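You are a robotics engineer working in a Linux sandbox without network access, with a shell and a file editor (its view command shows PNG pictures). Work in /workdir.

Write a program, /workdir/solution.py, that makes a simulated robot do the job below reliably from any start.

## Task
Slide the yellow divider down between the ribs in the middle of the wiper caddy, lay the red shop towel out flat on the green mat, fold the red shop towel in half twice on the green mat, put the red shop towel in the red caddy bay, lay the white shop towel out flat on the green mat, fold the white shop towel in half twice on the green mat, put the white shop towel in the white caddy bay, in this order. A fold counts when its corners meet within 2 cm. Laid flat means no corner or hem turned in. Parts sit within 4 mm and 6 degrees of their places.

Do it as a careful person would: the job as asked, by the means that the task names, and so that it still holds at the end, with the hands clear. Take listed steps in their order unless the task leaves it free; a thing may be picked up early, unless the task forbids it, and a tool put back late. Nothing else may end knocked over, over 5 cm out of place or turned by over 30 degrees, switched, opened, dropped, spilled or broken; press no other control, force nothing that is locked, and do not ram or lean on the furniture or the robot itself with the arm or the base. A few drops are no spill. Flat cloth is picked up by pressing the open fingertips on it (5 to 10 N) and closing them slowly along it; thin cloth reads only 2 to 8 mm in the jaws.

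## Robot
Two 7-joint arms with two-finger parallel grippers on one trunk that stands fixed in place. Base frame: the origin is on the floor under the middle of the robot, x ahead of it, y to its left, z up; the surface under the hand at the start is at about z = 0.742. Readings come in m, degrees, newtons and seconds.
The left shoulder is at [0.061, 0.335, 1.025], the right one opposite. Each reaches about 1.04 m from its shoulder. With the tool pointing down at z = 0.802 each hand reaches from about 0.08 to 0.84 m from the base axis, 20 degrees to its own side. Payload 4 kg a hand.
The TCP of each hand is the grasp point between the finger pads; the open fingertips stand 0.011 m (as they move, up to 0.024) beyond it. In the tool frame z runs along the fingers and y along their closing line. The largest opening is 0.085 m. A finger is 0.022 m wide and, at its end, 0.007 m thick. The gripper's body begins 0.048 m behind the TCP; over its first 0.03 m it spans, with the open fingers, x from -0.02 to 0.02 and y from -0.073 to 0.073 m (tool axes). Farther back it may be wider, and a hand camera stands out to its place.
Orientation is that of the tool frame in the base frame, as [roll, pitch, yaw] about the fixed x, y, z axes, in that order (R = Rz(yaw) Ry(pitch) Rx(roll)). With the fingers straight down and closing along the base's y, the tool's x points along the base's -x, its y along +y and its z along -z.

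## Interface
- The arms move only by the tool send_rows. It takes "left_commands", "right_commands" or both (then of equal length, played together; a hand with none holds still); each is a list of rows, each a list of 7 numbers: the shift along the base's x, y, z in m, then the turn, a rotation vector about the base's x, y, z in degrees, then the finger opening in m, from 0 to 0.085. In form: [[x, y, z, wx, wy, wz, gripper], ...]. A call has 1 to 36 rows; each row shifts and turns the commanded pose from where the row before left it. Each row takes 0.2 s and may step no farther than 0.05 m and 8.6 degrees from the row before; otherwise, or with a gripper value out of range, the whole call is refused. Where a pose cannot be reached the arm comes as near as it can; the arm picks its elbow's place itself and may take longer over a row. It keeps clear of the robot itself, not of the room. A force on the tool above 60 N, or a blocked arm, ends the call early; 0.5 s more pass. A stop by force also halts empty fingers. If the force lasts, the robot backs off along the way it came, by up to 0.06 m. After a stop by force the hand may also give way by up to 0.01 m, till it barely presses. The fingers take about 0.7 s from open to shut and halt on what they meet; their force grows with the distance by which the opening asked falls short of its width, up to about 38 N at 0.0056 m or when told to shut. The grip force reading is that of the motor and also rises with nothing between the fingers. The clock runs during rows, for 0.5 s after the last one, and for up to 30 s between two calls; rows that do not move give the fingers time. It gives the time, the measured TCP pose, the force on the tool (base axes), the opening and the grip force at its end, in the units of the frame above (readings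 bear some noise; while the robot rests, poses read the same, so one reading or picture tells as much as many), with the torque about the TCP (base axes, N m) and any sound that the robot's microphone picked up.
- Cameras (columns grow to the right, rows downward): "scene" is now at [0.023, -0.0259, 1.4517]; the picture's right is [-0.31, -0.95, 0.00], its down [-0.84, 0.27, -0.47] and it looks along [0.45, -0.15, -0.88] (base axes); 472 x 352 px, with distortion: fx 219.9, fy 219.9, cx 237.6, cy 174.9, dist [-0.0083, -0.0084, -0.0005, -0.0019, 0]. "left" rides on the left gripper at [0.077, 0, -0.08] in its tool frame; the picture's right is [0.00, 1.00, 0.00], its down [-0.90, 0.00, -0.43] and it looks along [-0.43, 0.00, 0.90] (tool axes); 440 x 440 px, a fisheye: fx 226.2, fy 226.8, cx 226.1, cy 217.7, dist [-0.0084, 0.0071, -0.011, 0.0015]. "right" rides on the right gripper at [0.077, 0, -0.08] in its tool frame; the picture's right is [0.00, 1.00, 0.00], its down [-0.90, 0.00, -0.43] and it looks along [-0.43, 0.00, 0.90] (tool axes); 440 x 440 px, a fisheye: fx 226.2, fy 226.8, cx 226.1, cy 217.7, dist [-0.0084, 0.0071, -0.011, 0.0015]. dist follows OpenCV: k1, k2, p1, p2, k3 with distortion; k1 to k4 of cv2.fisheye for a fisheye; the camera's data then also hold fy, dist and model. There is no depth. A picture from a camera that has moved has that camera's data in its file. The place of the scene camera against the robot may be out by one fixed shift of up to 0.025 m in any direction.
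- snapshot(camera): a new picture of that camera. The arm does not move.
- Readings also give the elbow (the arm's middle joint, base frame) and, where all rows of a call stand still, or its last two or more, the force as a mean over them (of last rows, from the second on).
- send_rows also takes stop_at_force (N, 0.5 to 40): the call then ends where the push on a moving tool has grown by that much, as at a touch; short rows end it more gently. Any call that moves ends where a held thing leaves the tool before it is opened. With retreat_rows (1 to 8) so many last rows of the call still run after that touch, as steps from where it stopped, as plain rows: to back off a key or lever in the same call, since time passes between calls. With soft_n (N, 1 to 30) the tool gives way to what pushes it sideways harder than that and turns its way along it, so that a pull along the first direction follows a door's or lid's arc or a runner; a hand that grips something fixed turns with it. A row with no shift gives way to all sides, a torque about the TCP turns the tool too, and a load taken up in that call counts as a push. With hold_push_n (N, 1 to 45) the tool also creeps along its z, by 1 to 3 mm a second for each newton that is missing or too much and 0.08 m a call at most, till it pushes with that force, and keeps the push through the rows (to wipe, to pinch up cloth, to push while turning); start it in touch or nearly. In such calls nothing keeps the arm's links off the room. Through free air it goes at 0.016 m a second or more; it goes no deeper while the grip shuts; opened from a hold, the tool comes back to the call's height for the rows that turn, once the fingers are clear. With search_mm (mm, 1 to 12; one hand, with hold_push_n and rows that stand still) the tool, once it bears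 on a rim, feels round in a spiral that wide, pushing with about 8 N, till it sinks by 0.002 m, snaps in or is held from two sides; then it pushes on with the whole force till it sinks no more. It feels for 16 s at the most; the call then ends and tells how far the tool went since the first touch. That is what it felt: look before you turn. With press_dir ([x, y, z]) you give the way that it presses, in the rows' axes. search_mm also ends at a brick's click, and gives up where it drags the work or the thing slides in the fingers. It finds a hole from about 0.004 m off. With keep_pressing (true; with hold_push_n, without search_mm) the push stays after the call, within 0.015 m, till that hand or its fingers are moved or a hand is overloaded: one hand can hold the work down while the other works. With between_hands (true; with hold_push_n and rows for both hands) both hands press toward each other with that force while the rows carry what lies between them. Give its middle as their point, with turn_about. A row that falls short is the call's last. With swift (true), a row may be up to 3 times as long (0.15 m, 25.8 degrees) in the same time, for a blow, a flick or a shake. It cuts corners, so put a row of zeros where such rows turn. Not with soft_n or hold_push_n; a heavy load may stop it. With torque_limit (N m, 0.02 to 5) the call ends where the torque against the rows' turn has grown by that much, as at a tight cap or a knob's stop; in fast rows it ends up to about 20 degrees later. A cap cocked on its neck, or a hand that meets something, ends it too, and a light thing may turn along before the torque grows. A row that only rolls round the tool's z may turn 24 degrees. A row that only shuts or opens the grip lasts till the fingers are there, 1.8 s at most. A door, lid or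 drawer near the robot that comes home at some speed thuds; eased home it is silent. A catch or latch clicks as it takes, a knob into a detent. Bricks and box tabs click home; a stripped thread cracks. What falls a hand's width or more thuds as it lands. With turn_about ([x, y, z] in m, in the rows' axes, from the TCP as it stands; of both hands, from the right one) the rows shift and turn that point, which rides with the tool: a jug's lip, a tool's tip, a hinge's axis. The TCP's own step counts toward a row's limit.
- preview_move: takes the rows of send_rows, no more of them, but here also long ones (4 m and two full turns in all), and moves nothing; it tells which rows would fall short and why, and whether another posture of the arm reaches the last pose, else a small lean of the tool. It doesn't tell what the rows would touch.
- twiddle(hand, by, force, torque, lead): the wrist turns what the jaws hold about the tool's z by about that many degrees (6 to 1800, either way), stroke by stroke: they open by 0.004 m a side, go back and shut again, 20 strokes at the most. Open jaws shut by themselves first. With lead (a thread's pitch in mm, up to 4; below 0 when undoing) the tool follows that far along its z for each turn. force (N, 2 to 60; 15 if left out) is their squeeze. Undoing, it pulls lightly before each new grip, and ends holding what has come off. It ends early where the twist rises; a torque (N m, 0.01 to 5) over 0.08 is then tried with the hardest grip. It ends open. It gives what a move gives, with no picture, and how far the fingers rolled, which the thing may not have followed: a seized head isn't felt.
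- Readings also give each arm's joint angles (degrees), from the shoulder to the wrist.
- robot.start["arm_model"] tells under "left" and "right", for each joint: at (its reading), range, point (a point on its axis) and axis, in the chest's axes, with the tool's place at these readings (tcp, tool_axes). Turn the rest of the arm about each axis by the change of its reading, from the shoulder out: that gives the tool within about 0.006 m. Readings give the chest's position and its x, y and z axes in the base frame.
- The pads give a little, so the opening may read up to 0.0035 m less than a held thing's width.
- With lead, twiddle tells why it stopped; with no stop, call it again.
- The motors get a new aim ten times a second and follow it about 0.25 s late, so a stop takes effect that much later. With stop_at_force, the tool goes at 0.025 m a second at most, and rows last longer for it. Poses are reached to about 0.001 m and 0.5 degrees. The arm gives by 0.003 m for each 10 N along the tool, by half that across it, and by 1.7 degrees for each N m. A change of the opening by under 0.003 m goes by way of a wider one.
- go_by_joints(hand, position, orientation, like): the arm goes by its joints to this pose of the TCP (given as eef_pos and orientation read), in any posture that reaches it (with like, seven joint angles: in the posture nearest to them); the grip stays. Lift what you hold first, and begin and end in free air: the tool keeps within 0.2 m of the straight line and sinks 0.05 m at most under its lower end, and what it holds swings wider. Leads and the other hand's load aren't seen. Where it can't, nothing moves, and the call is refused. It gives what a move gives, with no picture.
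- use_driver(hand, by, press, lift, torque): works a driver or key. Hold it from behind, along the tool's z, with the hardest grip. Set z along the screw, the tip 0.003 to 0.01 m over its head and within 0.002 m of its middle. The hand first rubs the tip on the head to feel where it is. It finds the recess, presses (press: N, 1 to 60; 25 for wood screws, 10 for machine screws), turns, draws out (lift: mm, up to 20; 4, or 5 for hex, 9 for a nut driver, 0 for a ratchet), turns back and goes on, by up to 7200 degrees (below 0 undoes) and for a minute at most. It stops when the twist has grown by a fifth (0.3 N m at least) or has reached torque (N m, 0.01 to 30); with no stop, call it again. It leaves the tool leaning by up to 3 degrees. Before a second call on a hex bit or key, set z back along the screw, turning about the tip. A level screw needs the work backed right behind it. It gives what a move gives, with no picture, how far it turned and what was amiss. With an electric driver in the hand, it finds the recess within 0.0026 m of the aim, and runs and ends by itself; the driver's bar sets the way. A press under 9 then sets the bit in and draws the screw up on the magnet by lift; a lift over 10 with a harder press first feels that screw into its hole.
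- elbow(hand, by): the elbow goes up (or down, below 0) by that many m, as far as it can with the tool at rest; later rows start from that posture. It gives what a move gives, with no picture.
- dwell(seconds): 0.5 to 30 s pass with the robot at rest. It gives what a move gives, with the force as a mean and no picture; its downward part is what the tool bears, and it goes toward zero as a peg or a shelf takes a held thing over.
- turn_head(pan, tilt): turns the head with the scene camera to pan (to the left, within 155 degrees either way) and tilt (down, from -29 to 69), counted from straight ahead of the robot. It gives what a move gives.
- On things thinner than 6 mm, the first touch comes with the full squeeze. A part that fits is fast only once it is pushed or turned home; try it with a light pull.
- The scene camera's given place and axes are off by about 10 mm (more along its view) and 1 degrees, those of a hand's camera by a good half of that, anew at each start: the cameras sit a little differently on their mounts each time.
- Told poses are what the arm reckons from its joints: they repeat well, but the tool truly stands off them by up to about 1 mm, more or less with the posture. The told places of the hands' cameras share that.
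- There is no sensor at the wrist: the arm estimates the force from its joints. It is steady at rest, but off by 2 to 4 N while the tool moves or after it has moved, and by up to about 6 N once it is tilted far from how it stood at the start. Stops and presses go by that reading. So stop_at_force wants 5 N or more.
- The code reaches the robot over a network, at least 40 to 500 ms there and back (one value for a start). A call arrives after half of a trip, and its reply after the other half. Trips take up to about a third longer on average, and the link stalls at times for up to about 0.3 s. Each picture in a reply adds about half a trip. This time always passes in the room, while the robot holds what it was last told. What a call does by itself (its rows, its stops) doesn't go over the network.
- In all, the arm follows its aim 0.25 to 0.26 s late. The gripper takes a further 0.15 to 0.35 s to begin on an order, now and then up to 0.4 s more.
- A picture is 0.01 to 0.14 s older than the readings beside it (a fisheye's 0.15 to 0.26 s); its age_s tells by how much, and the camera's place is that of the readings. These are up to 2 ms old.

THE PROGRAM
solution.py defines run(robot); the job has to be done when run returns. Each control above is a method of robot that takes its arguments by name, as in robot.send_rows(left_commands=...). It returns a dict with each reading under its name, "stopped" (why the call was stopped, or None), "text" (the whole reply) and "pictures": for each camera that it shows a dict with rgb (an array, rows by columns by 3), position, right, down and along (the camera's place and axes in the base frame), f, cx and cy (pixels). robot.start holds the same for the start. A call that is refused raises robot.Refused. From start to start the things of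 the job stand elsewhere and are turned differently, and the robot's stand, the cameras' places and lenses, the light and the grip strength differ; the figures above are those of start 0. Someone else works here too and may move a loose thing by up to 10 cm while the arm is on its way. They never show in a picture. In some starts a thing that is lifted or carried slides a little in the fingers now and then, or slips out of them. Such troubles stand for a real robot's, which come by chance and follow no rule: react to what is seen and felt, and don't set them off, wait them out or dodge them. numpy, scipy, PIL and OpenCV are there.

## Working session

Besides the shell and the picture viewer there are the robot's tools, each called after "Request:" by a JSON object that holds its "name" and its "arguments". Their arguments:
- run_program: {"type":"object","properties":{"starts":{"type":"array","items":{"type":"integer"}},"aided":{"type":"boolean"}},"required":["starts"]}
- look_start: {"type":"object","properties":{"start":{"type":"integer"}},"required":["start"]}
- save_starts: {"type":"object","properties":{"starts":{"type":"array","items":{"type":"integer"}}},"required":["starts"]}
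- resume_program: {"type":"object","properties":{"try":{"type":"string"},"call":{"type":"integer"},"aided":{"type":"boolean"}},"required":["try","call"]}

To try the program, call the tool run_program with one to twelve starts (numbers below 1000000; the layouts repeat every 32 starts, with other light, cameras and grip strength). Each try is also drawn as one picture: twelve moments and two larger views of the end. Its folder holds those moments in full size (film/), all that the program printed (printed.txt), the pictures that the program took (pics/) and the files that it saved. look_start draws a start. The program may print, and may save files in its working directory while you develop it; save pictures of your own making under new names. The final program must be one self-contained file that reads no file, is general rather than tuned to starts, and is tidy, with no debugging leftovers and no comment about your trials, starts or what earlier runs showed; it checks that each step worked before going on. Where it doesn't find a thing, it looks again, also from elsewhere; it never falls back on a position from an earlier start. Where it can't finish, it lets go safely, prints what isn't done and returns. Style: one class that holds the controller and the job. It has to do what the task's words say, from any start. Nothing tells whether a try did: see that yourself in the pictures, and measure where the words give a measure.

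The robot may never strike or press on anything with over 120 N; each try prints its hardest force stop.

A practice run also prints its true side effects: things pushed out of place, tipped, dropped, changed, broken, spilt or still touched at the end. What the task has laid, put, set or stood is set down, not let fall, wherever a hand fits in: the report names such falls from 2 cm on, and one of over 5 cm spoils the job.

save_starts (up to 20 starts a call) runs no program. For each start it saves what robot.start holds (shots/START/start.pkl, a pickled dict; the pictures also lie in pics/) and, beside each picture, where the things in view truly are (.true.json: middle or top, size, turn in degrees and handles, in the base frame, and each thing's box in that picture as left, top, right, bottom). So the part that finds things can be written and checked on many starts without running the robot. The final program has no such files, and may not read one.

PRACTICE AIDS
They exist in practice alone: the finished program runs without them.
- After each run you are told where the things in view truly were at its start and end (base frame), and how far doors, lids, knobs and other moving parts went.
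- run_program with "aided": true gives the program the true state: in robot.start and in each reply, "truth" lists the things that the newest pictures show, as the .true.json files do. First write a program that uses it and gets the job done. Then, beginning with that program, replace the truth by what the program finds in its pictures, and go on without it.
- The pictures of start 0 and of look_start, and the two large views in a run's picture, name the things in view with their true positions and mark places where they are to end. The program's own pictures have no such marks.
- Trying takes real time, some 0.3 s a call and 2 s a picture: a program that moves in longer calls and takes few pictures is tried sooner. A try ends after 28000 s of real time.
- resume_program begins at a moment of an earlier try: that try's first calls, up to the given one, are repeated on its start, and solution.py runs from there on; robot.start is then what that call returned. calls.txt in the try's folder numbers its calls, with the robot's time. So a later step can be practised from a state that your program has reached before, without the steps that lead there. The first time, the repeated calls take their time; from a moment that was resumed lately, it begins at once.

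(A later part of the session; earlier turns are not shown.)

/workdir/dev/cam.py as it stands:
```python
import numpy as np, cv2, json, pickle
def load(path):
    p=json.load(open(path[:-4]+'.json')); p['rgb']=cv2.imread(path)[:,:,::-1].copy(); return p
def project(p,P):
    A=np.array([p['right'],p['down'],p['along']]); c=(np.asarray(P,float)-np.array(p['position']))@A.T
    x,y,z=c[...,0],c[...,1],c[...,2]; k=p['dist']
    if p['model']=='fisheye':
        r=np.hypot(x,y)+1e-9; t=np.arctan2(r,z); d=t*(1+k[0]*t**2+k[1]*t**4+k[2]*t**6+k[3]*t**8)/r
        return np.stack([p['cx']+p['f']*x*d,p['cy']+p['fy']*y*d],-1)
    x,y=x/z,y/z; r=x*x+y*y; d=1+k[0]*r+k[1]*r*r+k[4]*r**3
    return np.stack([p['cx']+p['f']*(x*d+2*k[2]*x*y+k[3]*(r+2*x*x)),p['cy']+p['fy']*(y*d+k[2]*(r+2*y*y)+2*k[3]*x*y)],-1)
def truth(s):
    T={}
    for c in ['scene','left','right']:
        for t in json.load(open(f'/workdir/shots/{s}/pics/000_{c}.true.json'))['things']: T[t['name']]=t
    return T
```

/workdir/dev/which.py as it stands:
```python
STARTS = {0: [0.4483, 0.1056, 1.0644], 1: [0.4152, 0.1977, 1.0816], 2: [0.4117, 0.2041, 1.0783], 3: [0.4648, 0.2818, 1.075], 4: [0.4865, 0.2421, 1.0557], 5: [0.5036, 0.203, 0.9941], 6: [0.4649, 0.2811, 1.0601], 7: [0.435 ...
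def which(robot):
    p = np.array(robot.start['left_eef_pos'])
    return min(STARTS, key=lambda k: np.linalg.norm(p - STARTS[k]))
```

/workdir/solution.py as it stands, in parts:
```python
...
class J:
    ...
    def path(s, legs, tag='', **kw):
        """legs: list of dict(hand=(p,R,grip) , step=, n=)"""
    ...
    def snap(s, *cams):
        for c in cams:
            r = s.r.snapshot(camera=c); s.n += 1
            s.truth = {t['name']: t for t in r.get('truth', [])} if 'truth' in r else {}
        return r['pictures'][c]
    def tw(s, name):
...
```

View /workdir/pics/m.png

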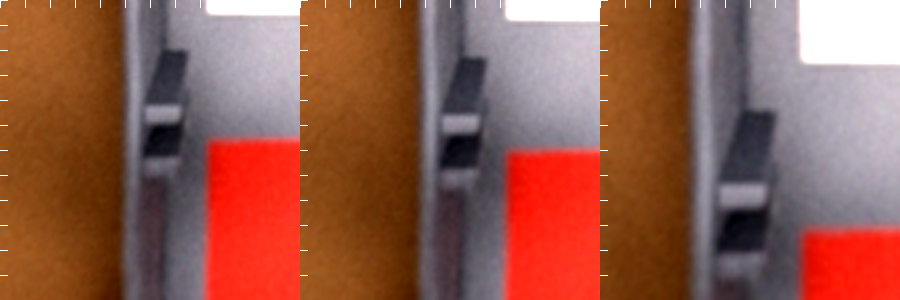

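```bash
cd /workdir; mkdir -p src; cat > src/00_head.py <<'E'
"""Fits the divider into the wiper caddy, then spreads, folds and stows both shop towels."""
import itertools

import cv2
import numpy as np
from scipy.optimize import least_squares
from scipy.spatial.transform import Rotation

HANDS = ("left", "right")
SIDE = {"left": 1.0, "right": -1.0}
OTHER = {"left": "right", "right": "left"}

# The robot (m). A pose is [x, y, z, yaw, lean x, lean y, opening]: the yaw turns the hand that
# points straight down, and the lean (degrees) tips its wrist toward +x or +y.
SHOULDER = np.array([0.06, 0.33, 1.025])
WRIST_TO_TCP = 0.31
WRIST_RANGE = (0.28, 0.715)
POINTING_DOWN = Rotation.from_euler("xyz", [180, 0, 180], degrees=True)
OPEN = 0.085
FINGERTIP = 0.024

# The things (m).
MAT_Z = 0.742
TABLE_Z = MAT_Z - 0.002
TRAVEL_Z = MAT_Z + 0.13
MAT_SIZE = np.array([0.36, 0.396])
TOWEL_SIDE = 0.295
DIVIDER_LENGTH, DIVIDER_HEIGHT, DIVIDER_THICKNESS = 0.194, 0.06, 0.006
CADDY_FLOOR_Z = TABLE_Z + 0.004
CADDY_RIM_Z = TABLE_Z + 0.045
BAY_OFFSET = 0.1

# Colours as log(R/G) and log(B/G), counted from the table top's.
TABLE_TINT = np.array([0.2, -0.28])
TINTS = {"table": (0.0, 0.0), "green": (-0.57, 0.04), "red": (0.5, 0.22),
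         "white": (-0.18, 0.26), "yellow": (0.03, -0.8)}


class TowelJob:
    """Moves the two arms, reads their cameras and does the job step by step.

    A step that goes wrong raises RuntimeError; the caller makes the hands safe and tries again.
    """

    def __init__(self, robot):
        self.robot = robot
        self.now = robot.start
        self.aim = {hand: self.measured(hand, 0.0, OPEN) for hand in HANDS}
        self.mount_error = {hand: np.zeros(6) for hand in HANDS}
        self.mat = None
        self.caddy = None

E
cat > src/10_motion.py <<'E'
    # ------------------------------------------------------------------ poses

    @staticmethod
    def rotation(pose):
        lean = Rotation.from_rotvec([-pose[5], pose[4], 0.0], degrees=True)
        return lean * Rotation.from_euler("z", pose[3], degrees=True) * POINTING_DOWN

    @staticmethod
    def unit(degrees):
        return np.array([np.cos(np.radians(degrees)), np.sin(np.radians(degrees))])

    @staticmethod
    def bearing(vector):
        return float(np.degrees(np.arctan2(vector[1], vector[0])))

    @staticmethod
    def nearest_turn(angle, to, period=360.0):
        return angle + period * np.round((to - angle) / period)

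    @staticmethod
    def altered(pose, by=(0.0, 0.0, 0.0), z=None, gap=None):
        pose = np.array(pose, float)
        pose[:len(by)] += by
        if z is not None:
            pose[2] = z
        if gap is not None:
            pose[6] = gap
        return pose

    def pose_of(self, at, rotation, near_yaw, gap):
        up = -rotation.apply([0.0, 0.0, 1.0])
        lean = np.degrees(np.arccos(np.clip(up[2], -1, 1))) * up[:2] / (np.hypot(*up[:2]) + 1e-12)
        pose = np.r_[at, 0.0, lean, gap]
        yaw = (self.rotation(pose).inv() * rotation).as_rotvec(degrees=True)[2]
        pose[3] = self.nearest_turn(-yaw, near_yaw)
        return pose

    def measured(self, hand, near_yaw=None, gap=None):
        rotation = Rotation.from_euler("xyz", self.now[hand + "_orientation"], degrees=True)
        if near_yaw is None:
            near_yaw, gap = self.aim[hand][3], self.aim[hand][6]
        return self.pose_of(self.now[hand + "_eef_pos"], rotation, near_yaw, gap)

    def overreach(self, hand, pose):
        """How far the wrist of this pose lies outside the range that the arm serves."""
        wrist = pose[:3] - self.rotation(pose).apply([0.0, 0.0, WRIST_TO_TCP])
        distance = np.linalg.norm(wrist - SHOULDER * [1.0, SIDE[hand], 1.0])
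        return max(distance - WRIST_RANGE[1], WRIST_RANGE[0] - distance, 0.0)

    def reach(self, hand, at, yaw, gap, lean=(0.0, 0.0)):
        """The pose with the fingertips where an upright hand at `at` has them, leaning to reach."""
        inward = SHOULDER[:2] * [1.0, SIDE[hand]] - np.asarray(at[:2])
        inward /= np.linalg.norm(inward)
        poses = []
        for more in sorted(range(-20, 46), key=abs):
            pose = np.r_[at, yaw, lean + more * inward, gap]
            pose[:3] -= self.rotation(pose).apply([0.0, 0.0, FINGERTIP]) + [0.0, 0.0, FINGERTIP]
            if not self.overreach(hand, pose):
                return pose
            poses.append(pose)
        return min(poses, key=lambda pose: self.overreach(hand, pose))

    def gap(self, hand):
        return self.now[hand + "_finger_gap"]

    def force(self, hand):
        return np.array(self.now[hand + "_wrist_force"])

    # ------------------------------------------------------------------ moving

    def plan(self, legs):
        """Cuts legs into rows of poses. A leg holds a pose for each hand that moves, and may hold
        `step` (m a row), `rows` (the least number) and `ramp` (the opening changes gradually)."""
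        hands = [hand for hand in HANDS if any(hand in leg for leg in legs)]
        tracks = {hand: [self.aim[hand]] for hand in hands}
        for leg in legs:
            ends = {hand: (tracks[hand][-1], leg.get(hand, tracks[hand][-1])) for hand in hands}
            count = leg.get("rows", 1)
            for start, end in ends.values():
                turn = abs(end[3] - start[3]) + np.linalg.norm(end[4:6] - start[4:6])
                count = max(count, np.linalg.norm(end[:3] - start[:3]) / leg.get("step", 0.045),
                            turn / 8.2)
            count = int(np.ceil(count))
            for hand, (start, end) in ends.items():
                for pose in np.linspace(start, end, count + 1)[1:]:
                    tracks[hand].append(pose if leg.get("ramp") else self.altered(pose, gap=end[6]))
        return tracks

    def rows_of(self, track):
        return [[*map(float, end[:3] - start[:3]),
                 *map(float, (self.rotation(end) * self.rotation(start).inv()).as_rotvec(degrees=True)),
                 float(np.clip(end[6], 0.0, OPEN))] for start, end in zip(track, track[1:])]

    def attempt(self, *legs, **options):
        """Plays the legs, and tells whether they were played to their end."""
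        tracks = self.plan(legs)
        for first in range(0, len(next(iter(tracks.values()))) - 1, 36):
            parts = {hand: track[first:first + 37] for hand, track in tracks.items()}
            rows = {hand + "_commands": self.rows_of(part) for hand, part in parts.items()}
            self.now = self.robot.send_rows(**rows, **options)
            cut = bool(self.now["stopped"]) or "out of reach" in self.now["text"]
            for hand, part in parts.items():
                self.follow(hand, part, cut, "hold_push_n" in options)
            if cut:
                return False
        return True

    def follow(self, hand, track, cut, pushed):
        """Keeps the aim in step with the robot's own commanded pose."""
        if cut:
            here = np.array(self.now[hand + "_eef_pos"])
            rotation = Rotation.from_euler("xyz", self.now[hand + "_orientation"], degrees=True)
            reached = min(track, key=lambda pose: np.linalg.norm(pose[:3] - here)
                          + 0.1 * (self.rotation(pose) * rotation.inv()).magnitude())
            self.aim[hand] = self.measured(hand, reached[3], reached[6])
            return
        self.aim[hand] = track[-1].copy()
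        actual = self.measured(hand)
        if pushed:
            self.aim[hand][2] = actual[2] - 0.0003 * self.force(hand)[2]
        elif np.linalg.norm(self.force(hand)) < 3.5:
            if np.linalg.norm(actual[:3] - self.aim[hand][:3]) > 0.002:
                self.aim[hand][:3] = actual[:3]
            if np.linalg.norm(actual[3:6] - self.aim[hand][3:6]) > 0.8:
                self.aim[hand][3:6] = actual[3:6]

    def move(self, *legs, **options):
        if not self.attempt(*legs, **options):
            raise RuntimeError(self.now["stopped"] or "a pose was out of reach")

    def parking(self, hand):
        """A pose out of the other arm's way."""
        return self.reach(hand, [0.45, 0.55 * SIDE[hand], MAT_Z + 0.27], 90.0 * SIDE[hand], OPEN)

    def fly(self, settle=0, **goals):
        """Takes empty hands to their goals, rising clear of the things on the table first."""
        low = [hand for hand in goals if self.aim[hand][2] < TRAVEL_Z - 0.01]
        legs = [{hand: self.altered(self.aim[hand], z=TRAVEL_Z) for hand in low}] if low else []
        legs.append({hand: self.altered(goal, z=max(goal[2], TRAVEL_Z)) for hand, goal in goals.items()})
        if any(goal[2] < TRAVEL_Z for goal in goals.values()):
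            legs.append({**goals, "step": 0.03})
        if settle:
            legs.append({**goals, "rows": settle})
        self.move(*legs)

E
cat > src/20_camera.py <<'E'
    # ------------------------------------------------------------------ cameras

    def shoot(self, camera):
        return self.view_of(camera, self.robot.snapshot(camera=camera)["pictures"][camera])

    def view_of(self, camera, picture):
        """A picture with its camera's place, the pixels that show the room, and their tints."""
        view = dict(picture, camera=camera,
                    axes=np.array([picture["right"], picture["down"], picture["along"]], float))
        rgb = cv2.GaussianBlur(np.asarray(picture["rgb"], np.float32), (0, 0), 0.7)
        rows, columns = np.indices(rgb.shape[:2])
        free = np.ones(rgb.shape[:2], bool)
        if camera != "scene":
            window = self.gap(camera) * 1300 - 50
            free = (rows < 243) | ((np.abs(columns - picture["cx"]) < window) & (rows < 345))
            free &= np.hypot(columns - picture["cx"], rows - picture["cy"]) < 240
        view["image"], view["free"] = rgb, free
        view["table"] = self.table_colour(view)
        return view

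    @staticmethod
    def tint(rgb):
        logs = np.log(np.maximum(rgb, 0.0) + 3.0)
        return logs[..., [0, 2]] - logs[..., [1]]

    def table_colour(self, view):
        """The table top's colour in this picture, the reference for all other colours."""
        rgb = view["image"][view["free"] & (view["image"][..., 1] > 50)]
        tints, centre = self.tint(rgb), TABLE_TINT
        for radius in (0.2, 0.12, 0.08):
            near = np.linalg.norm(tints - centre, axis=1) < radius
            if near.sum() < 200:
                return 130.0 * np.exp([centre[0], 0.0, centre[1]])
            centre = np.median(tints[near], axis=0)
        return np.median(rgb[near], axis=0)

    def placed(self, view, error=None):
        """The camera's place and axes, with the error of its mount taken out."""
        if error is None:
            error = self.mount_error.get(view["camera"], np.zeros(6))
        return (view["position"] + error[:3] @ view["axes"],
                Rotation.from_rotvec(error[3:]).as_matrix() @ view["axes"])

    def project(self, view, points):
        position, axes = self.placed(view)
        x, y, z = np.moveaxis((np.asarray(points, float) - position) @ axes.T, -1, 0)
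        k = view["dist"]
        if view["model"] == "fisheye":
            radius = np.hypot(x, y) + 1e-12
            angle = np.arctan2(radius, z)
            scale = angle * np.polyval([k[3], k[2], k[1], k[0], 1.0], angle ** 2) / radius
        else:
            z = np.maximum(z, 1e-6)
            scale = np.polyval([k[1], k[0], 1.0], np.minimum((x * x + y * y) / z ** 2, 2.5)) / z
        return np.stack([view["cx"] + view["f"] * x * scale, view["cy"] + view["fy"] * y * scale], -1)

    def rays(self, view, pixels, error=None):
        """The place of a hand's camera and the directions in which it sees these pixels."""
        position, axes = self.placed(view, error)
        offset = (np.asarray(pixels, float) - [view["cx"], view["cy"]]) / [view["f"], view["fy"]]
        radius = np.linalg.norm(offset, axis=-1, keepdims=True) + 1e-12
        angle, k = radius, view["dist"]
        for _ in range(5):
            angle = radius / np.polyval([k[3], k[2], k[1], k[0], 1.0], angle ** 2)
        return position, np.concatenate([offset / radius * np.sin(angle), np.cos(angle)], -1) @ axes

    def on_level(self, view, pixels, z, error=None):
        position, directions = self.rays(view, pixels, error)
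        return position[:2] + directions[..., :2] * (z - position[2]) / directions[..., 2:]

    def sample(self, view, points):
        """Colours (over the table's) at a 2D array of points, and where the picture shows them."""
        u, v = np.moveaxis(self.project(view, points).astype(np.float32), -1, 0)
        rgb = cv2.remap(view["image"], u, v, cv2.INTER_LINEAR)
        seen = cv2.remap(view["free"].astype(np.uint8), u, v, cv2.INTER_NEAREST) > 0
        return rgb * (130.0 / view["table"]), seen

    def top_view(self, view, centre, half, z, cell):
        """The picture as a map of the level z: its colours, what is seen, and the cells' places."""
        steps = np.arange(-half, half, cell)
        places = np.stack(np.meshgrid(centre[0] + steps, centre[1] + steps, indexing="ij"), -1)
        rgb, seen = self.sample(view, np.dstack([places, np.full(places.shape[:2], z)]))
        return rgb, seen, places

    def mask_of(self, rgb, colour):
        tints = self.tint(rgb)
        distances = np.stack([np.linalg.norm(tints - tint, axis=-1) for tint in TINTS.values()])
        return (distances.argmin(axis=0) == list(TINTS).index(colour)) & (rgb.max(axis=-1) > 40)

    @staticmethod
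    def patches(mask, least=1):
        """The connected parts of a mask with their holes filled, the largest first."""
        contours, _ = cv2.findContours(mask.astype(np.uint8), cv2.RETR_EXTERNAL, cv2.CHAIN_APPROX_NONE)
        contours = sorted((c for c in contours if cv2.contourArea(c) >= least),
                          key=cv2.contourArea, reverse=True)
        return [cv2.drawContours(np.zeros(mask.shape, np.uint8), [c], -1, 1, -1) > 0 for c in contours]

    def box_of(self, points, near_turn=0.0):
        """Middle, size and turn of the least rectangle round the points, turned about as given."""
        _, _, turn = cv2.minAreaRect(np.asarray(points, np.float32) * 1000)
        turn = self.nearest_turn(turn, near_turn, 90.0)
        axes = np.array([self.unit(turn), self.unit(turn + 90)])
        low, high = (points @ axes.T).min(axis=0), (points @ axes.T).max(axis=0)
        return (low + high) / 2 @ axes, high - low, turn

    def edge_pixels(self, view, start, end, outward, colour, span, count=24):
        """Pixels on the border of a coloured face, sought within `span` of a line in the room."""
        offsets = np.linspace(-span, span, 61)
        line = np.linspace(start, end, count)
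        points = line[:, None] + offsets[None, :, None] * np.asarray(outward)
        rgb, seen = self.sample(view, points)
        inside = self.mask_of(rgb, colour)
        found = []
        for k in np.flatnonzero(seen.all(axis=1) & inside[:, :5].all(axis=1)):
            near, far = rgb[k, :5].mean(axis=0), rgb[k, -5:].mean(axis=0)
            contrast = np.linalg.norm(far - near)
            if contrast < 25:
                continue
            share = (rgb[k] - near) @ (far - near) / contrast ** 2
            past = int(np.argmax(share > 0.5))
            if 5 < past < 56:
                part = (0.5 - share[past - 1]) / (share[past] - share[past - 1])
                found.append(points[k, past - 1] + part * (points[k, past] - points[k, past - 1]))
        return self.project(view, np.reshape(found, (-1, 3)))

    def looking_at(self, hand, target, height, yaw=None):
        """The pose whose camera stands `height` above the mat's level, over the target."""
        yaw = 90.0 * SIDE[hand] if yaw is None else yaw
        at = np.asarray(target[:2]) + (0.077 - 0.03 * height) * self.unit(yaw)
        return self.reach(hand, [*at, MAT_Z + height - 0.08], yaw, OPEN)

E
cat > src/30_mat.py <<'E'
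    # ------------------------------------------------------------------ the mat

    def mat_in(self, view):
        """Middle and turn of the green patch that best matches the mat, or None."""
        cell = 0.005
        rgb, seen, places = self.top_view(view, (0.6, 0.0), 0.7, MAT_Z, cell)
        table = self.mask_of(rgb, "table") & seen
        for patch in self.patches(self.mask_of(rgb, "green") & seen, 0.4 * MAT_SIZE.prod() / cell ** 2):
            middle, size, turn = self.box_of(places[patch])
            rim = (cv2.dilate(patch.astype(np.uint8), np.ones((7, 7))) > 0) & ~patch & seen
            if np.abs(size - MAT_SIZE).max() < 0.05 and table[rim].mean() > 0.4:
                return np.r_[middle, turn]
        return None

    def find_mat(self):
        for camera in ("scene", "right", "left"):
            self.mat = self.mat_in(self.view_of(camera, self.robot.start["pictures"][camera]))
            if self.mat is not None:
                return
        for hand, y in itertools.product(("right", "left"), (0.1, -0.05, 0.3)):
            self.fly(**{hand: self.looking_at(hand, (0.52, y * SIDE[hand]), 0.42),
                        OTHER[hand]: self.parking(OTHER[hand])})
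            for camera in (hand, "scene"):
                self.mat = self.mat_in(self.shoot(camera))
                if self.mat is not None:
                    return
        raise RuntimeError("the green mat was not found")

    def on_mat(self, ahead, left):
        return self.mat[:2] + ahead * self.unit(self.mat[2]) + left * self.unit(self.mat[2] + 90)

    def mat_edges(self, view, span):
        """For each side of the mat (far, left, near, right), the pixels of its edge."""
        edges = []
        for side in range(4):
            outward = np.r_[self.unit(self.mat[2] + 90 * side), 0.0]
            along = np.r_[self.unit(self.mat[2] + 90 * side + 90), 0.0] * 0.45 * MAT_SIZE[1 - side % 2]
            middle = np.r_[self.mat[:2], MAT_Z] + outward * MAT_SIZE[side % 2] / 2
            edges.append(self.edge_pixels(view, middle - along, middle + along, outward, "green", span))
        return edges

    def calibrate(self, hand):
        """Finds how the hand's camera sits on its mount, from several views of the mat's edges."""
        views = []
        for yaw, height, ahead, aside in ((0, 0.33, -0.03, 0.03), (170, 0.3, -0.02, 0.05),
                                          (130, 0.22, -0.1, 0.12), (90, 0.33, 0.0, 0.03)):
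            pose = self.looking_at(hand, self.on_mat(ahead, aside * SIDE[hand]), height, yaw * SIDE[hand])
            self.fly(settle=2, **{hand: pose, OTHER[hand]: self.parking(OTHER[hand])})
            views.append(self.shoot(hand))
            if len(views) == 1 and self.mat_in(views[0]) is not None:
                self.mat = self.mat_in(views[0])
        self.fit_mount(hand, views)

    def fit_mount(self, hand, views):
        size = MAT_SIZE
        for span in (0.02, 0.008):
            edges = [self.mat_edges(view, span) for view in views]
            if sum(len(pixels) >= 5 for sides in edges for pixels in sides) < 9:
                raise RuntimeError("too little of the mat's edge was seen")

            def misfit(guess):
                parts = [guess[:3] * 0.03, guess[3:6] * 0.02]
                for view, sides in zip(views, edges):
                    for side, pixels in enumerate(sides):
                        points = self.on_level(view, pixels, MAT_Z, guess[:6]) - guess[6:8]
                        parts.append(points @ self.unit(guess[8] + 90 * side) - guess[9 + side % 2] / 2)
                return np.concatenate(parts) * 1000

            fit = least_squares(misfit, np.r_[self.mount_error[hand], self.mat, size],
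                                loss="soft_l1", f_scale=0.4, x_scale="jac")
            self.mount_error[hand], self.mat, size = fit.x[:6], fit.x[6:9], fit.x[9:]
        return fit

E
cat > dev/devbase.py <<'E'


import time, traceback, pickle
np.set_printoptions(precision=4, suppress=True, linewidth=220)


class Spy:
    """Counts and logs the robot's calls."""
    def __init__(s, robot, log):
        s._r = robot; s._log = log; s.n = 0; s.start = robot.start; s.Refused = robot.Refused; s.truth = {}; s.t = 0
        s.see(robot.start)
    def see(s, r):
        for t in r.get('truth', []) or []:
            s.truth[t['name']] = t
    def __getattr__(s, name):
        f = getattr(s._r, name)
        def call(**kw):
            r = f(**kw); s.n += 1; s.see(r); s.t = r.get('t', s.t)
            if name != 'snapshot' and 't' in r:
                import inspect
                who = [x.function for x in inspect.stack(0)[1:7] if x.function not in ('attempt', 'move', 'call')][:2]
                out = f"[{s.n}] t={r['t']} {'<'.join(who)}"
                for h in HANDS:
                    if h + '_commands' in kw or kw.get('hand') == h:
                        out += f" | {h[0]}{len(kw.get(h + '_commands', []))} {r[h+'_eef_pos']} F={r[h+'_wrist_force']} gap={r[h+'_finger_gap']*1000:.1f} g={r[h+'_grasp_force']} j7={r[h+'_joint angles'][6]:.0f}"
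                extra = [l for l in r['text'].split('\n') if not l.startswith(('t:', 'left_', 'right_', 'chest', 'head', 'left joints allow', 'right joints allow', 'stops so far'))]
                s._log(out, *(['!!'] + extra if extra else []))
            return r
        return call


class Dev(TowelJob):
    def __init__(s, robot):
        s.logf = open('log.txt', 'w')
        spy = Spy(robot, s.log)
        if 'left_eef_pos' not in robot.start:
            spy.start = spy.dwell(seconds=0.5)
        super().__init__(spy)
        s.shots = 0
    def log(s, *a):
        print(*a, file=s.logf, flush=True)
    def resume(s):
        for h in HANDS:
            g = 0.0 if s.now[h + '_grasp_force'] > 6 else min(OPEN, s.gap(h))
            s.aim[h] = s.measured(h, SIDE[h] * (145 - s.now[h + '_joint angles'][6]), g)
    def shoot(s, camera):
        v = super().shoot(camera)
        s.keep(v)
        return v
    def keep(s, v):
        import inspect
        who = inspect.stack(0)[2].function
        d = {k: x for k, x in v.items() if k not in ('image', 'free')}
        d.update(truth=dict(s.robot.truth), mount=dict(s.mount_error), mat=s.mat, caddy=s.caddy, gaps={h: s.gap(h) for h in HANDS}, aim={h: s.aim[h].copy() for h in HANDS}, now={k: x for k, x in s.now.items() if k not in ('pictures', 'truth', 'text')}, who=who)
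        pickle.dump(d, open(f'v{s.robot.n:04d}_{v["camera"]}_{who}.pkl', 'wb'))
        s.log(f'[{s.robot.n}] shoot', v['camera'], who)
    def T(s, name):
        return s.robot.truth.get(name)
    def tw(s, name, tag=''):
        t = s.T(name + ' shop towel')
        if t:
            s.log('   TRUTH', tag, name, t['own_corners'], 'open', t['lies_open'], 'top', t['top_z'])
            return np.array(t['own_corners'])
E
cat > dev/e6.py <<'E'


def run(robot):
    j = Dev(robot)
    k = which(robot)
    try:
        j.find_mat(); j.log('mat', j.mat, j.T('green mat'))
        for h in ('left', 'right'):
            j.calibrate(h); j.log('cal', h, j.mount_error[h], j.mat)
        d = j.T('yellow divider'); c = np.array(d['centre']); u = j.unit(d['yaw'] + 180)
        bay = np.array(j.T('red caddy bay')['top']); slot = bay[:2] - [0.1, 0]
        j.fly(settle=2, right=j.looking_at('right', c[:2] - [0.08, 0], 0.25)); j.shoot('right')
        j.fly(settle=2, right=j.looking_at('right', slot, 0.22)); j.shoot('right')
        best = None
        for mis in np.arange(0, -30, -1.0):
            for t in range(0, 50, 5):
                yaw = d['yaw'] + mis
                off = -0.03 * t / 45
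                pose = np.r_[c[:2] + u * off, 0.804 - 0.0 + 0.004, yaw, j.unit(yaw) * t, 0.04]
                if best is None and j.overreach('right', pose) < 0.008: best = pose, mis, t, off
        pose, mis, t, off = best
        j.log('grasp', best)
        j.fly(right=j.altered(pose, by=-j.rotation(pose).apply([0, 0, 0.06])))
        j.shoot('right')
        j.move(dict(right=pose, step=0.015)); j.shoot('right')
        j.move(dict(right=j.altered(pose, gap=0.0), rows=6, ramp=True)); j.shoot('right')
        j.log(j.T('yellow divider'), j.T('divider rest'))
        j.move(dict(right=j.altered(pose, by=[0, 0, 0.03], gap=0), step=0.008)); j.shoot('right')
        j.log(j.T('yellow divider'), j.T('divider rest'))
        dx = {0: 0, 2: 0.001, 7: 0.002, 8: -0.002, 23: 0.003, 30: 0}[k]
        goal = np.r_[slot + [dx, off], pose[2] + 0.05, -90, j.unit(-90) * t, 0]
        show = np.r_[j.on_mat(0.0, -0.03), pose[2] + 0.06, -90, j.unit(-90) * t, 0]
        j.move(dict(right=j.altered(pose, by=[-0.03, 0, 0.06], gap=0), step=0.02), dict(right=show, step=0.03))
        j.fly(settle=2, left=j.reach('left', [show[0] - 0.1, show[1] + 0.12, 0.86], 20, OPEN)); j.shoot('left'); j.shoot('right')
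        j.log(j.T('yellow divider'), j.T('divider rest'))
        j.move(dict(right=goal, step=0.03), dict(rows=2)); j.shoot('right')
        j.log(j.T('yellow divider'), j.T('wiper caddy'))
        ok = j.attempt(dict(right=j.altered(goal, by=[0, 0, -0.053]), step=0.004), stop_at_force=10); j.shoot('right')
        j.log(j.T('yellow divider'), j.T('wiper caddy'))
        if j.aim['right'][2] > pose[2] + 0.02:
            j.attempt(dict(right=j.aim['right'], rows=4), hold_push_n=10, search_mm=5, press_dir=[0, 0, -1]); j.shoot('right')
            j.log(j.T('yellow divider'), j.T('wiper caddy'))
        j.move(dict(right=j.altered(j.aim['right'], gap=0.04), rows=3))
        j.fly(settle=2, right=j.looking_at('right', slot, 0.22)); j.shoot('right')
        j.log(j.T('yellow divider'), j.T('wiper caddy'))
    except Exception:
        j.log(traceback.format_exc())
E
cat > mk.sh <<'E'
#!/bin/bash
# mk.sh experiment-files...
cd /workdir; cat src/[0-8]*.py dev/devbase.py dev/which.py "$@" > solution.py; python3 -m py_compile solution.py; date
E
chmod +x mk.sh; ./mk.sh dev/e6.py
cat > dev/off.py <<'E'
"""Offline access to the job class."""
import glob, pickle, sys, numpy as np, cv2
np.set_printoptions(precision=4, suppress=True, linewidth=200)
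ns={}
exec(compile(''.join(open(f).read() for f in sorted(glob.glob('/workdir/src/[0-8]*.py'))),'src','exec'),ns)
globals().update({k:v for k,v in ns.items() if not k.startswith('__')})
class R: pass
def job(start=0):
    r=R(); r.start=pickle.load(open(f'/workdir/shots/{start}/start.pkl','rb')); return TowelJob(r)
def loadv(path):
    d=pickle.load(open(path,'rb')); j=job(); j.mount_error=dict(d['mount']); j.mat=d['mat']; j.caddy=d['caddy']; j.now=d['now']; j.aim=d['aim']
    return j,j.view_of(d['camera'],d)
def sheet(ims,cols,size=None,out='/workdir/pics/m.png',labels=None):
    ims=[np.clip(i,0,255).astype(np.uint8) for i in ims]
    if size: ims=[cv2.resize(i,(size,int(size*i.shape[0]/i.shape[1])),interpolation=cv2.INTER_AREA if i.shape[1]>size else cv2.INTER_CUBIC) for i in ims]
    h=max(i.shape[0] for i in ims); w=max(i.shape[1] for i in ims)
    W=np.zeros((h*((len(ims)+cols-1)//cols),w*cols,3),np.uint8)
    for k,i in enumerate(ims):
        i=np.ascontiguousarray(i)
        if labels: cv2.putText(i,str(labels[k]),(2,12),0,0.42,(255,255,0),1,cv2.LINE_AA)
        W[h*(k//cols):h*(k//cols)+i.shape[0],w*(k%cols):w*(k%cols)+i.shape[1]]=i
    cv2.imwrite(out,W[:,:,::-1])
E
python3 - <<'E'
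import sys; sys.path.insert(0,'/workdir/dev')
from off import *
from cam import truth
n=0
for s in range(32):
    j=job(s); m=truth(s)['green mat']['top']; out=[]
    for c in ('scene','right','left'):
        r=j.mat_in(j.view_of(c,j.robot.start['pictures'][c]))
        out.append(None if r is None else (np.r_[(r[:2]-m[:2])*1000,r[2]]).round(0).astype(int).tolist())
    if s<6 or out[0] is None: print(s,out)
p=np.array([0.5,0.1,0.9,130,20,-10,0.04]); print(j.pose_of(p[:3],j.rotation(p),100,0.04))
E
```

```text
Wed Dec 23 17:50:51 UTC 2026
0 [[15, 0, 0], [-3, 3, 0], [2, 3, 0]]
1 [[29, 0, 1], [0, -2, 0], [-3, 10, 0]]
2 [[-15, 8, 0], [-8, 0, 0], [2, -7, 0]]
3 [[13, -12, 1], [-8, 0, 0], [3, -7, -1]]
4 [[2, 3, 0], [-5, 0, 0], [-3, -2, 0]]
5 [[-2, 18, 1], [0, 0, 0], [-19, -5, -1]]
[  0.5    0.1    0.9  130.    20.   -10.     0.04]
```

Request:
{"name": "run_program", "arguments": {"starts": [0,2,7,8,23,30], "aided": true}}

```text
start 0: the program ran to its end; ended at 28 s after 16 calls; force stops 0; side effects: none; picture: runs/010_start0/film.png
truly, at the start (base frame, m): yellow divider middle [0.709, -0.208, 0.774], turned -84.0 degrees; red shop towel middle [0.43, 0.181, 0.754], its own corners [[0.352, 0.239, 0.746], [0.381, 0.156, 0.766], [0.532, 0.128, 0.741], [0.481, 0.27, 0.741]], 28% lying open; green mat top [0.483, -0.14, 0.742], turned -90.0 degrees; red caddy bay top [0.62, -0.475, 0.744], turned -90.0 degrees; white shop towel middle [0.657, 0.178, 0.751], its own corners [[0.567, 0.087, 0.741], [0.718, 0.078, 0.741], [0.767, 0.245, 0.741], [0.629, 0.257, 0.759]], 33% lying open; white caddy bay top [0.42, -0.475, 0.744], turned -90.0 degrees; wiper caddy middle [0.52, -0.475, 0.762], turned -90.0 degrees; divider rest middle [0.709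, -0.208, 0.751], turned -84.0 degrees
truly, at the end (base frame, m): yellow divider middle [0.709, -0.208, 0.774], turned -84.0 degrees; red shop towel middle [0.43, 0.181, 0.754], its own corners [[0.352, 0.239, 0.746], [0.381, 0.156, 0.766], [0.532, 0.128, 0.741], [0.481, 0.27, 0.741]], 28% lying open; green mat top [0.483, -0.14, 0.742], turned -90.0 degrees; red caddy bay top [0.62, -0.475, 0.744], turned -90.0 degrees; white shop towel middle [0.657, 0.178, 0.751], its own corners [[0.567, 0.087, 0.741], [0.718, 0.078, 0.741], [0.767, 0.245, 0.741], [0.629, 0.257, 0.759]], 33% lying open; white caddy bay top [0.42, -0.475, 0.744], turned -90.0 degrees; divider rest middle [0.709, -0.208, 0.751], turned -84.0 degrees; wiper caddy middle [0.52, -0.475, 0.762], turned -90.0 degrees

start 2: the program ran to its end; ended at 26 s after 16 calls; force stops 0; side effects: none; picture: runs/010_start2/film.png
truly, at the start (base frame, m): yellow divider middle [0.848, -0.038, 0.774], turned -89.0 degrees; red shop towel middle [0.525, 0.362, 0.754], its own corners [[0.45, 0.425, 0.747], [0.475, 0.34, 0.766], [0.622, 0.301, 0.741], [0.58, 0.447, 0.741]], 27% lying open; green mat top [0.583, -0.04, 0.742], turned -90.0 degrees; red caddy bay top [0.72, -0.375, 0.744], turned -90.0 degrees; white shop towel middle [0.758, 0.326, 0.751], its own corners [[0.697, 0.214, 0.742], [0.844, 0.247, 0.741], [0.828, 0.402, 0.74], [0.708, 0.394, 0.759]], 33% lying open; white caddy bay top [0.52, -0.375, 0.744], turned -90.0 degrees; wiper caddy middle [0.62, -0.375, 0.762], turned -90.0 degrees
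truly, at the end (base frame, m): yellow divider middle [0.848, -0.038, 0.774], turned -89.0 degrees; red shop towel middle [0.525, 0.362, 0.754], its own corners [[0.45, 0.425, 0.747], [0.475, 0.34, 0.766], [0.622, 0.301, 0.741], [0.58, 0.447, 0.741]], 27% lying open; green mat top [0.583, -0.04, 0.742], turned -90.0 degrees; red caddy bay top [0.72, -0.375, 0.744], turned -90.0 degrees; white shop towel middle [0.758, 0.326, 0.751], its own corners [[0.697, 0.214, 0.742], [0.844, 0.247, 0.741], [0.828, 0.402, 0.74], [0.708, 0.394, 0.759]], 33% lying open; white caddy bay top [0.52, -0.375, 0.744], turned -90.0 degrees; wiper caddy middle [0.62, -0.375, 0.762], turned -90.0 degrees; divider rest middle [0.848, -0.038, 0.751], turned -89.0 degrees

start 7: the program ran to its end; ended at 64 s after 29 calls; force stops 0; side effects: none; picture: runs/010_start7/film.png
truly, at the start (base frame, m): yellow divider middle [0.864, -0.214, 0.774], turned -97.0 degrees; red shop towel middle [0.503, 0.275, 0.754], its own corners [[0.449, 0.359, 0.749], [0.448, 0.271, 0.767], [0.577, 0.189, 0.741], [0.581, 0.339, 0.741]], 27% lying open; green mat top [0.583, -0.09, 0.742], turned -90.0 degrees; red caddy bay top [0.72, -0.425, 0.744], turned -90.0 degrees; white shop towel middle [0.78, 0.276, 0.751], its own corners [[0.687, 0.188, 0.741], [0.837, 0.175, 0.741], [0.879, 0.331, 0.741], [0.754, 0.355, 0.759]], 33% lying open; white caddy bay top [0.52, -0.425, 0.744], turned -90.0 degrees; wiper caddy middle [0.62, -0.425, 0.762], turned -90.0 degrees
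truly, at the end (base frame, m): yellow divider middle [0.708, -0.15, 0.772], turned -103.0 degrees; red shop towel middle [0.503, 0.275, 0.754], its own corners [[0.449, 0.359, 0.749], [0.448, 0.271, 0.767], [0.577, 0.189, 0.741], [0.581, 0.339, 0.741]], 27% lying open; green mat top [0.583, -0.09, 0.742], turned -90.0 degrees; red caddy bay top [0.72, -0.425, 0.744], turned -90.0 degrees; white shop towel middle [0.78, 0.276, 0.751], its own corners [[0.687, 0.188, 0.741], [0.837, 0.175, 0.741], [0.879, 0.331, 0.741], [0.754, 0.355, 0.759]], 33% lying open; white caddy bay top [0.52, -0.425, 0.744], turned -90.0 degrees; divider rest middle [0.873, -0.217, 0.751], turned -115.0 degrees; wiper caddy middle [0.62, -0.425, 0.762], turned -90.0 degrees

start 8: the program ran to its end; ended at 66 s after 39 calls; force stops 0; side effects: none; picture: runs/010_start8/film.png
truly, at the start (base frame, m): yellow divider middle [0.854, -0.209, 0.774], turned -92.0 degrees; red shop towel middle [0.518, 0.114, 0.754], its own corners [[0.467, 0.198, 0.747], [0.463, 0.11, 0.767], [0.59, 0.025, 0.741], [0.598, 0.176, 0.741]], 28% lying open; green mat top [0.583, -0.19, 0.742], turned -90.0 degrees; red caddy bay top [0.72, -0.525, 0.744], turned -90.0 degrees; white shop towel middle [0.782, 0.15, 0.751], its own corners [[0.675, 0.08, 0.741], [0.819, 0.039, 0.741], [0.889, 0.185, 0.741], [0.771, 0.233, 0.76]], 33% lying open; white caddy bay top [0.52, -0.525, 0.744], turned -90.0 degrees; wiper caddy middle [0.62, -0.525, 0.762], turned -90.0 degrees; divider rest middle [0.854, -0.209, 0.751], turned -92.0 degrees
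truly, at the end (base frame, m): yellow divider middle [0.619, -0.524, 0.774], turned -90.0 degrees; red shop towel middle [0.518, 0.114, 0.754], its own corners [[0.467, 0.198, 0.747], [0.463, 0.11, 0.767], [0.59, 0.025, 0.741], [0.598, 0.176, 0.741]], 28% lying open; green mat top [0.583, -0.19, 0.742], turned -90.0 degrees; red caddy bay top [0.719, -0.524, 0.744], turned -90.0 degrees; white shop towel middle [0.782, 0.15, 0.751], its own corners [[0.675, 0.08, 0.741], [0.819, 0.039, 0.741], [0.889, 0.185, 0.741], [0.771, 0.233, 0.76]], 33% lying open; white caddy bay top [0.519, -0.524, 0.744], turned -90.0 degrees; wiper caddy middle [0.619, -0.524, 0.762], turned -90.0 degrees; divider rest middle [0.864, -0.211, 0.751], turned -112.0 degrees

start 23: the program ran to its end; ended at 29 s after 16 calls; force stops 0; side effects: none; picture: runs/010_start23/film.png
truly, at the start (base frame, m): yellow divider middle [0.757, -0.262, 0.774], turned -88.0 degrees; red shop towel middle [0.445, 0.104, 0.754], its own corners [[0.377, 0.175, 0.748], [0.392, 0.089, 0.767], [0.535, 0.034, 0.741], [0.509, 0.183, 0.741]], 27% lying open; green mat top [0.483, -0.19, 0.742], turned -90.0 degrees; red caddy bay top [0.62, -0.525, 0.744], turned -90.0 degrees; white shop towel middle [0.675, 0.201, 0.751], its own corners [[0.592, 0.104, 0.741], [0.742, 0.106, 0.741], [0.775, 0.268, 0.741], [0.641, 0.278, 0.76]], 33% lying open; white caddy bay top [0.42, -0.525, 0.744], turned -90.0 degrees; wiper caddy middle [0.52, -0.525, 0.762], turned -90.0 degrees; divider rest middle [0.757, -0.262, 0.751], turned -88.0 degrees
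truly, at the end (base frame, m): yellow divider middle [0.757, -0.262, 0.774], turned -88.0 degrees; red shop towel middle [0.445, 0.104, 0.754], its own corners [[0.377, 0.175, 0.748], [0.392, 0.089, 0.767], [0.535, 0.034, 0.741], [0.509, 0.183, 0.741]], 27% lying open; green mat top [0.483, -0.19, 0.742], turned -90.0 degrees; red caddy bay top [0.62, -0.525, 0.744], turned -90.0 degrees; white shop towel middle [0.675, 0.201, 0.751], its own corners [[0.592, 0.104, 0.741], [0.742, 0.106, 0.741], [0.775, 0.268, 0.741], [0.641, 0.278, 0.76]], 33% lying open; white caddy bay top [0.42, -0.525, 0.744], turned -90.0 degrees; wiper caddy middle [0.52, -0.525, 0.762], turned -90.0 degrees; divider rest middle [0.757, -0.262, 0.751], turned -88.0 degrees

start 30: the program ran to its end; ended at 17 s after 8 calls; force stops 0; side effects: none; picture: runs/010_start30/film.png
truly, at the start (base frame, m): yellow divider middle [0.862, -0.088, 0.774], turned -101.0 degrees; red shop towel middle [0.525, 0.301, 0.754], its own corners [[0.461, 0.376, 0.747], [0.471, 0.288, 0.767], [0.61, 0.226, 0.741], [0.594, 0.375, 0.741]], 27% lying open; green mat top [0.582, 0.01, 0.742], turned -90.0 degrees; red caddy bay top [0.72, -0.325, 0.744], turned -90.0 degrees; white shop towel middle [0.767, 0.352, 0.751], its own corners [[0.676, 0.262, 0.741], [0.829, 0.25, 0.741], [0.868, 0.41, 0.741], [0.739, 0.431, 0.76]], 33% lying open; white caddy bay top [0.52, -0.325, 0.744], turned -90.0 degrees; wiper caddy middle [0.62, -0.325, 0.762], turned -90.0 degrees
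truly, at the end (base frame, m): yellow divider middle [0.862, -0.088, 0.774], turned -101.0 degrees; red shop towel middle [0.525, 0.301, 0.754], its own corners [[0.461, 0.376, 0.747], [0.471, 0.288, 0.767], [0.61, 0.226, 0.741], [0.594, 0.375, 0.741]], 27% lying open; green mat top [0.582, 0.01, 0.742], turned -90.0 degrees; red caddy bay top [0.72, -0.325, 0.744], turned -90.0 degrees; white shop towel middle [0.767, 0.352, 0.751], its own corners [[0.676, 0.262, 0.741], [0.829, 0.25, 0.741], [0.868, 0.41, 0.741], [0.739, 0.431, 0.76]], 33% lying open; white caddy bay top [0.52, -0.325, 0.744], turned -90.0 degrees; wiper caddy middle [0.62, -0.325, 0.762], turned -90.0 degrees; divider rest middle [0.862, -0.088, 0.751], turned -101.0 degrees
```

```bash
cd /workdir; ls runs/010_start0; for s in 0 2 7; do echo == $s; grep -v shoot runs/010_start$s/log.txt | grep -v 'fly<calib' | sed -e "s/'size': \[[^]]*\], //g" -e "s/'box': \[[^]]*\]//g" -e "s/'foot_top_z'/z/g" -e "s/'name': //g" -e "s/'centre': //g" | cut -c1-260; done
```

```text
calls.txt
film
film.png
log.txt
pics
printed.txt
solution.py
v0002_left_calibrate.pkl
v0004_left_calibrate.pkl
v0006_left_calibrate.pkl
v0008_left_calibrate.pkl
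v0010_right_calibrate.pkl
v0012_right_calibrate.pkl
v0014_right_calibrate.pkl
v0016_right_calibrate.pkl
== 0
mat [ 0.4975 -0.14    0.    ] {'green mat', 'top': [0.483, -0.14, 0.742], 'yaw': -90.0}
cal left [ 0.0036  0.0001 -0.0055 -0.0028  0.0037  0.012 ] [ 0.4835 -0.1393  0.3162]
Traceback (most recent call last):
  File "solution.py", line 477, in run
    j.calibrate(h); j.log('cal', h, j.mount_error[h], j.mat)
    ~~~~~~~~~~~^^^
  File "solution.py", line 380, in calibrate
    self.fit_mount(hand, views)
    ~~~~~~~~~~~~~~^^^^^^^^^^^^^
  File "solution.py", line 387, in fit_mount
    raise RuntimeError("too little of the mat's edge was seen")
RuntimeError: too little of the mat's edge was seen

== 2
mat [ 0.5675 -0.0325  0.    ] {'green mat', 'top': [0.583, -0.04, 0.742], 'yaw': -90.0}
cal left [ 0.0058  0.002   0.0006 -0.0018  0.0041 -0.0029] [ 0.585  -0.0408 -0.0122]
Traceback (most recent call last):
  File "solution.py", line 477, in run
    j.calibrate(h); j.log('cal', h, j.mount_error[h], j.mat)
    ~~~~~~~~~~~^^^
  File "solution.py", line 380, in calibrate
    self.fit_mount(hand, views)
    ~~~~~~~~~~~~~~^^^^^^^^^^^^^
  File "solution.py", line 387, in fit_mount
    raise RuntimeError("too little of the mat's edge was seen")
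RuntimeError: too little of the mat's edge was seen

== 7
mat [ 0.605  -0.0725  0.    ] {'green mat', 'top': [0.583, -0.09, 0.742], 'yaw': -90.0}
cal left [-0.0096  0.002  -0.0026  0.0027 -0.007   0.0054] [ 0.5836 -0.091   0.0727]
cal right [-0.0028 -0.     -0.0029 -0.0037 -0.004  -0.0089] [ 0.5828 -0.0888  0.0355]
[17] t=38.3 fly<run | r8 [0.7812, -0.2823, 0.9123] F=[1.5, -0.8, -0.9] gap=85.1 g=0.2 j7=76
[19] t=41.7 fly<run | r8 [0.6198, -0.4943, 0.8824] F=[1.7, -0.4, -1.5] gap=85.1 g=0.1 j7=82
grasp (array([   0.8603,   -0.2438,    0.808 , -114.    ,  -18.3031,  -41.1095,    0.04  ]), np.float64(-17.0), 45, -0.029999999999999995)
[21] t=45.7 fly<run | r10 [0.8438, -0.2805, 0.8501] F=[4.1, 0.0, -0.4] gap=39.9 g=0.0 j7=75
[23] t=48.5 run<<module> | r4 [0.8608, -0.2414, 0.8079] F=[2.0, -0.4, -0.5] gap=39.9 g=0.0 j7=76
[25] t=57.0 run<<module> | r6 [0.8603, -0.2437, 0.8083] F=[3.4, -0.3, 0.1] gap=6.1 g=2.9 j7=76
{'yellow divider', [0.873, -0.218, 0.774], 'yaw': -115.0, 'tilt': 0, z: [0.744, 0.804]} {'divider rest', [0.873, -0.217, 0.751], 'yaw': -115.0, 'tilt': 0, z: [0.74, 0.762]}
[27] t=59.5 run<<module> | r4 [0.8603, -0.2444, 0.8383] F=[5.2, 1.5, -2.6] gap=6.1 g=2.4 j7=75
{'yellow divider', [0.873, -0.218, 0.804], 'yaw': -115.0, 'tilt': 0, z: [0.774, 0.834]} {'divider rest', [0.873, -0.217, 0.751], 'yaw': -115.0, 'tilt': 0, z: [0.74, 0.762]}
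[29] t=64.2 run<<module> | r13 [0.5933, -0.1241, 0.8695] F=[4.5, 0.9, -1.5] gap=0.0 g=21.2 j7=72 !! stopped in row 13 (right hand): the held thing left the tool; the commanded pose is now the measured one
Traceback (most recent call last):
  File "solution.py", line 501, in run
    j.move(dict(right=j.altered(pose, by=[-0.03, 0, 0.06], gap=0), step=0.02), dict(right=show, step=0.03))
    ~~~~~~^^^^^^^^^^^^^^^^^^^^^^^^^^^^^^^^^^^^^^^^^^^^^^^^^^^^^^^^^^^^^^^^^^^^^^^^^^^^^^^^^^^^^^^^^^^^^^^^^
  File "solution.py", line 181, in move
    raise RuntimeError(self.now["stopped"] or "a pose was out of reach")
RuntimeError: stopped in row 13 (right hand): the held thing left the tool; the commanded pose is now the measured one
```

```bash
cd /workdir; grep -v shoot runs/010_start8/log.txt | tail -n +9 | grep -v 'fly<calib' | sed -e "s/'size': \[[^]]*\], //g" -e "s/'box': \[[^]]*\]//g" -e "s/'foot_top_z'/z/g" -e "s/'name': //g" -e "s/'centre': //g" | cut -c1-330 | tail -n 17; python3 - <<'E'
import sys; sys.path.insert(0,'/workdir/dev')
from off import *
ims=[];lab=[]
for s in (0,30):
  for f in sorted(glob.glob(f'/workdir/runs/010_start{s}/v*calibrate.pkl'))[-4:]:
    j,v=loadv(f); e=j.mat_edges(v,0.02); im=v['image'].copy(); im[~v['free']]*=0.5
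    for p in e:
        for u in p: cv2.circle(im,(int(u[0]),int(u[1])),2,(255,0,0),-1)
    ims.append(im); print(s,v['table'],j.mat,[len(p) for p in e])
sheet(ims,4,330)
E
```

```text
grasp (array([   0.853 ,   -0.239 ,    0.808 , -112.    ,  -16.8573,  -41.7233,    0.04  ]), np.float64(-20.0), 45, -0.029999999999999995)
[21] t=37.8 fly<run | r10 [0.8366, -0.2776, 0.8513] F=[2.2, 0.9, -0.7] gap=40.0 g=0.1 j7=80
[23] t=39.5 run<<module> | r4 [0.8528, -0.2392, 0.8088] F=[1.1, 0.5, -0.4] gap=40.0 g=0.0 j7=80
[25] t=43.8 run<<module> | r6 [0.8529, -0.2383, 0.809] F=[1.2, 0.3, 0.9] gap=6.1 g=24.8 j7=80
{'yellow divider', [0.865, -0.21, 0.774], 'yaw': -112.0, 'tilt': 0, z: [0.744, 0.804]} {'divider rest', [0.864, -0.211, 0.751], 'yaw': -112.0, 'tilt': 0, z: [0.74, 0.762]}
[27] t=45.4 run<<module> | r4 [0.8527, -0.2384, 0.8391] F=[0.4, 0.6, -0.4] gap=6.1 g=25.4 j7=78
{'yellow divider', [0.864, -0.211, 0.804], 'yaw': -112.0, 'tilt': 0, z: [0.774, 0.834]} {'divider rest', [0.864, -0.211, 0.751], 'yaw': -112.0, 'tilt': 0, z: [0.74, 0.762]}
[29] t=48.6 run<<module> | r12 [0.5824, -0.2187, 0.8704] F=[1.6, 2.7, -0.1] gap=6.1 g=24.8 j7=89
[30] t=52.8 fly<run | l18 [0.4844, -0.0993, 0.8598] F=[1.1, -0.4, -2.3] gap=85.1 g=0.0 j7=98
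{'yellow divider', [0.582, -0.188, 0.834], 'yaw': -90.0, 'tilt': 0, z: [0.804, 0.865]} {'divider rest', [0.864, -0.211, 0.751], 'yaw': -112.0, 'tilt': 0, z: [0.74, 0.762]}
[33] t=56.6 run<<module> | r14 [0.619, -0.555, 0.8568] F=[0.5, -0.7, -0.3] gap=6.1 g=24.8 j7=114
{'yellow divider', [0.619, -0.525, 0.822], 'yaw': -90.0, 'tilt': 0, z: [0.792, 0.852]} {'wiper caddy', [0.62, -0.525, 0.762], 'yaw': -90.0, 'tilt': 0, z: [0.74, 0.785]}
[35] t=60.6 run<<module> | r14 [0.6192, -0.5548, 0.8089] F=[2.2, 1.4, 1.8] gap=6.1 g=24.8 j7=116 !! stopped in row 14 (right hand): the force on the tool changed by as much as was asked; the commanded pose now lies on the row's line, as far along as the tool got
{'yellow divider', [0.619, -0.524, 0.774], 'yaw': -90.0, 'tilt': 0, z: [0.744, 0.804]} {'wiper caddy', [0.619, -0.524, 0.762], 'yaw': -90.0, 'tilt': 0, z: [0.74, 0.785]}
[37] t=62.6 run<<module> | r3 [0.6185, -0.5543, 0.809] F=[2.6, 1.8, 1.6] gap=40.0 g=0.2 j7=116
[38] t=65.3 fly<run | r10 [0.6192, -0.5956, 0.882] F=[-0.1, 1.0, -0.1] gap=85.1 g=0.0 j7=98
{'yellow divider', [0.619, -0.524, 0.774], 'yaw': -90.0, 'tilt': 0, z: [0.744, 0.804]} {'wiper caddy', [0.619, -0.524, 0.762], 'yaw': -90.0, 'tilt': 0, z: [0.74, 0.785]}
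0 [176.4789 131.5805  92.9868] [ 0.4835 -0.1393  0.3162] [14, 24, 24, 24]
0 [189.3717 144.7901 107.3857] [ 0.48   -0.1375  0.    ] [4, 20, 23, 24]
0 [182.467  136.4895  99.2574] [ 0.48   -0.1375  0.    ] [0, 0, 18, 22]
0 [186.5651 139.4808  98.1306] [ 0.48   -0.1375  0.    ] [24, 0, 24, 24]
30 [225.9367 168.9363 115.4335] [0.61   0.0025 0.    ] [0, 23, 0, 23]
30 [243.8138 185.0389 133.175 ] [0.5825 0.0125 0.    ] [3, 24, 22, 20]
30 [214.7553 162.0933 113.0438] [0.5825 0.0125 0.    ] [0, 22, 18, 0]
30 [222.7663 166.2913 113.2212] [0.5825 0.0125 0.    ] [24, 24, 19, 0]
```

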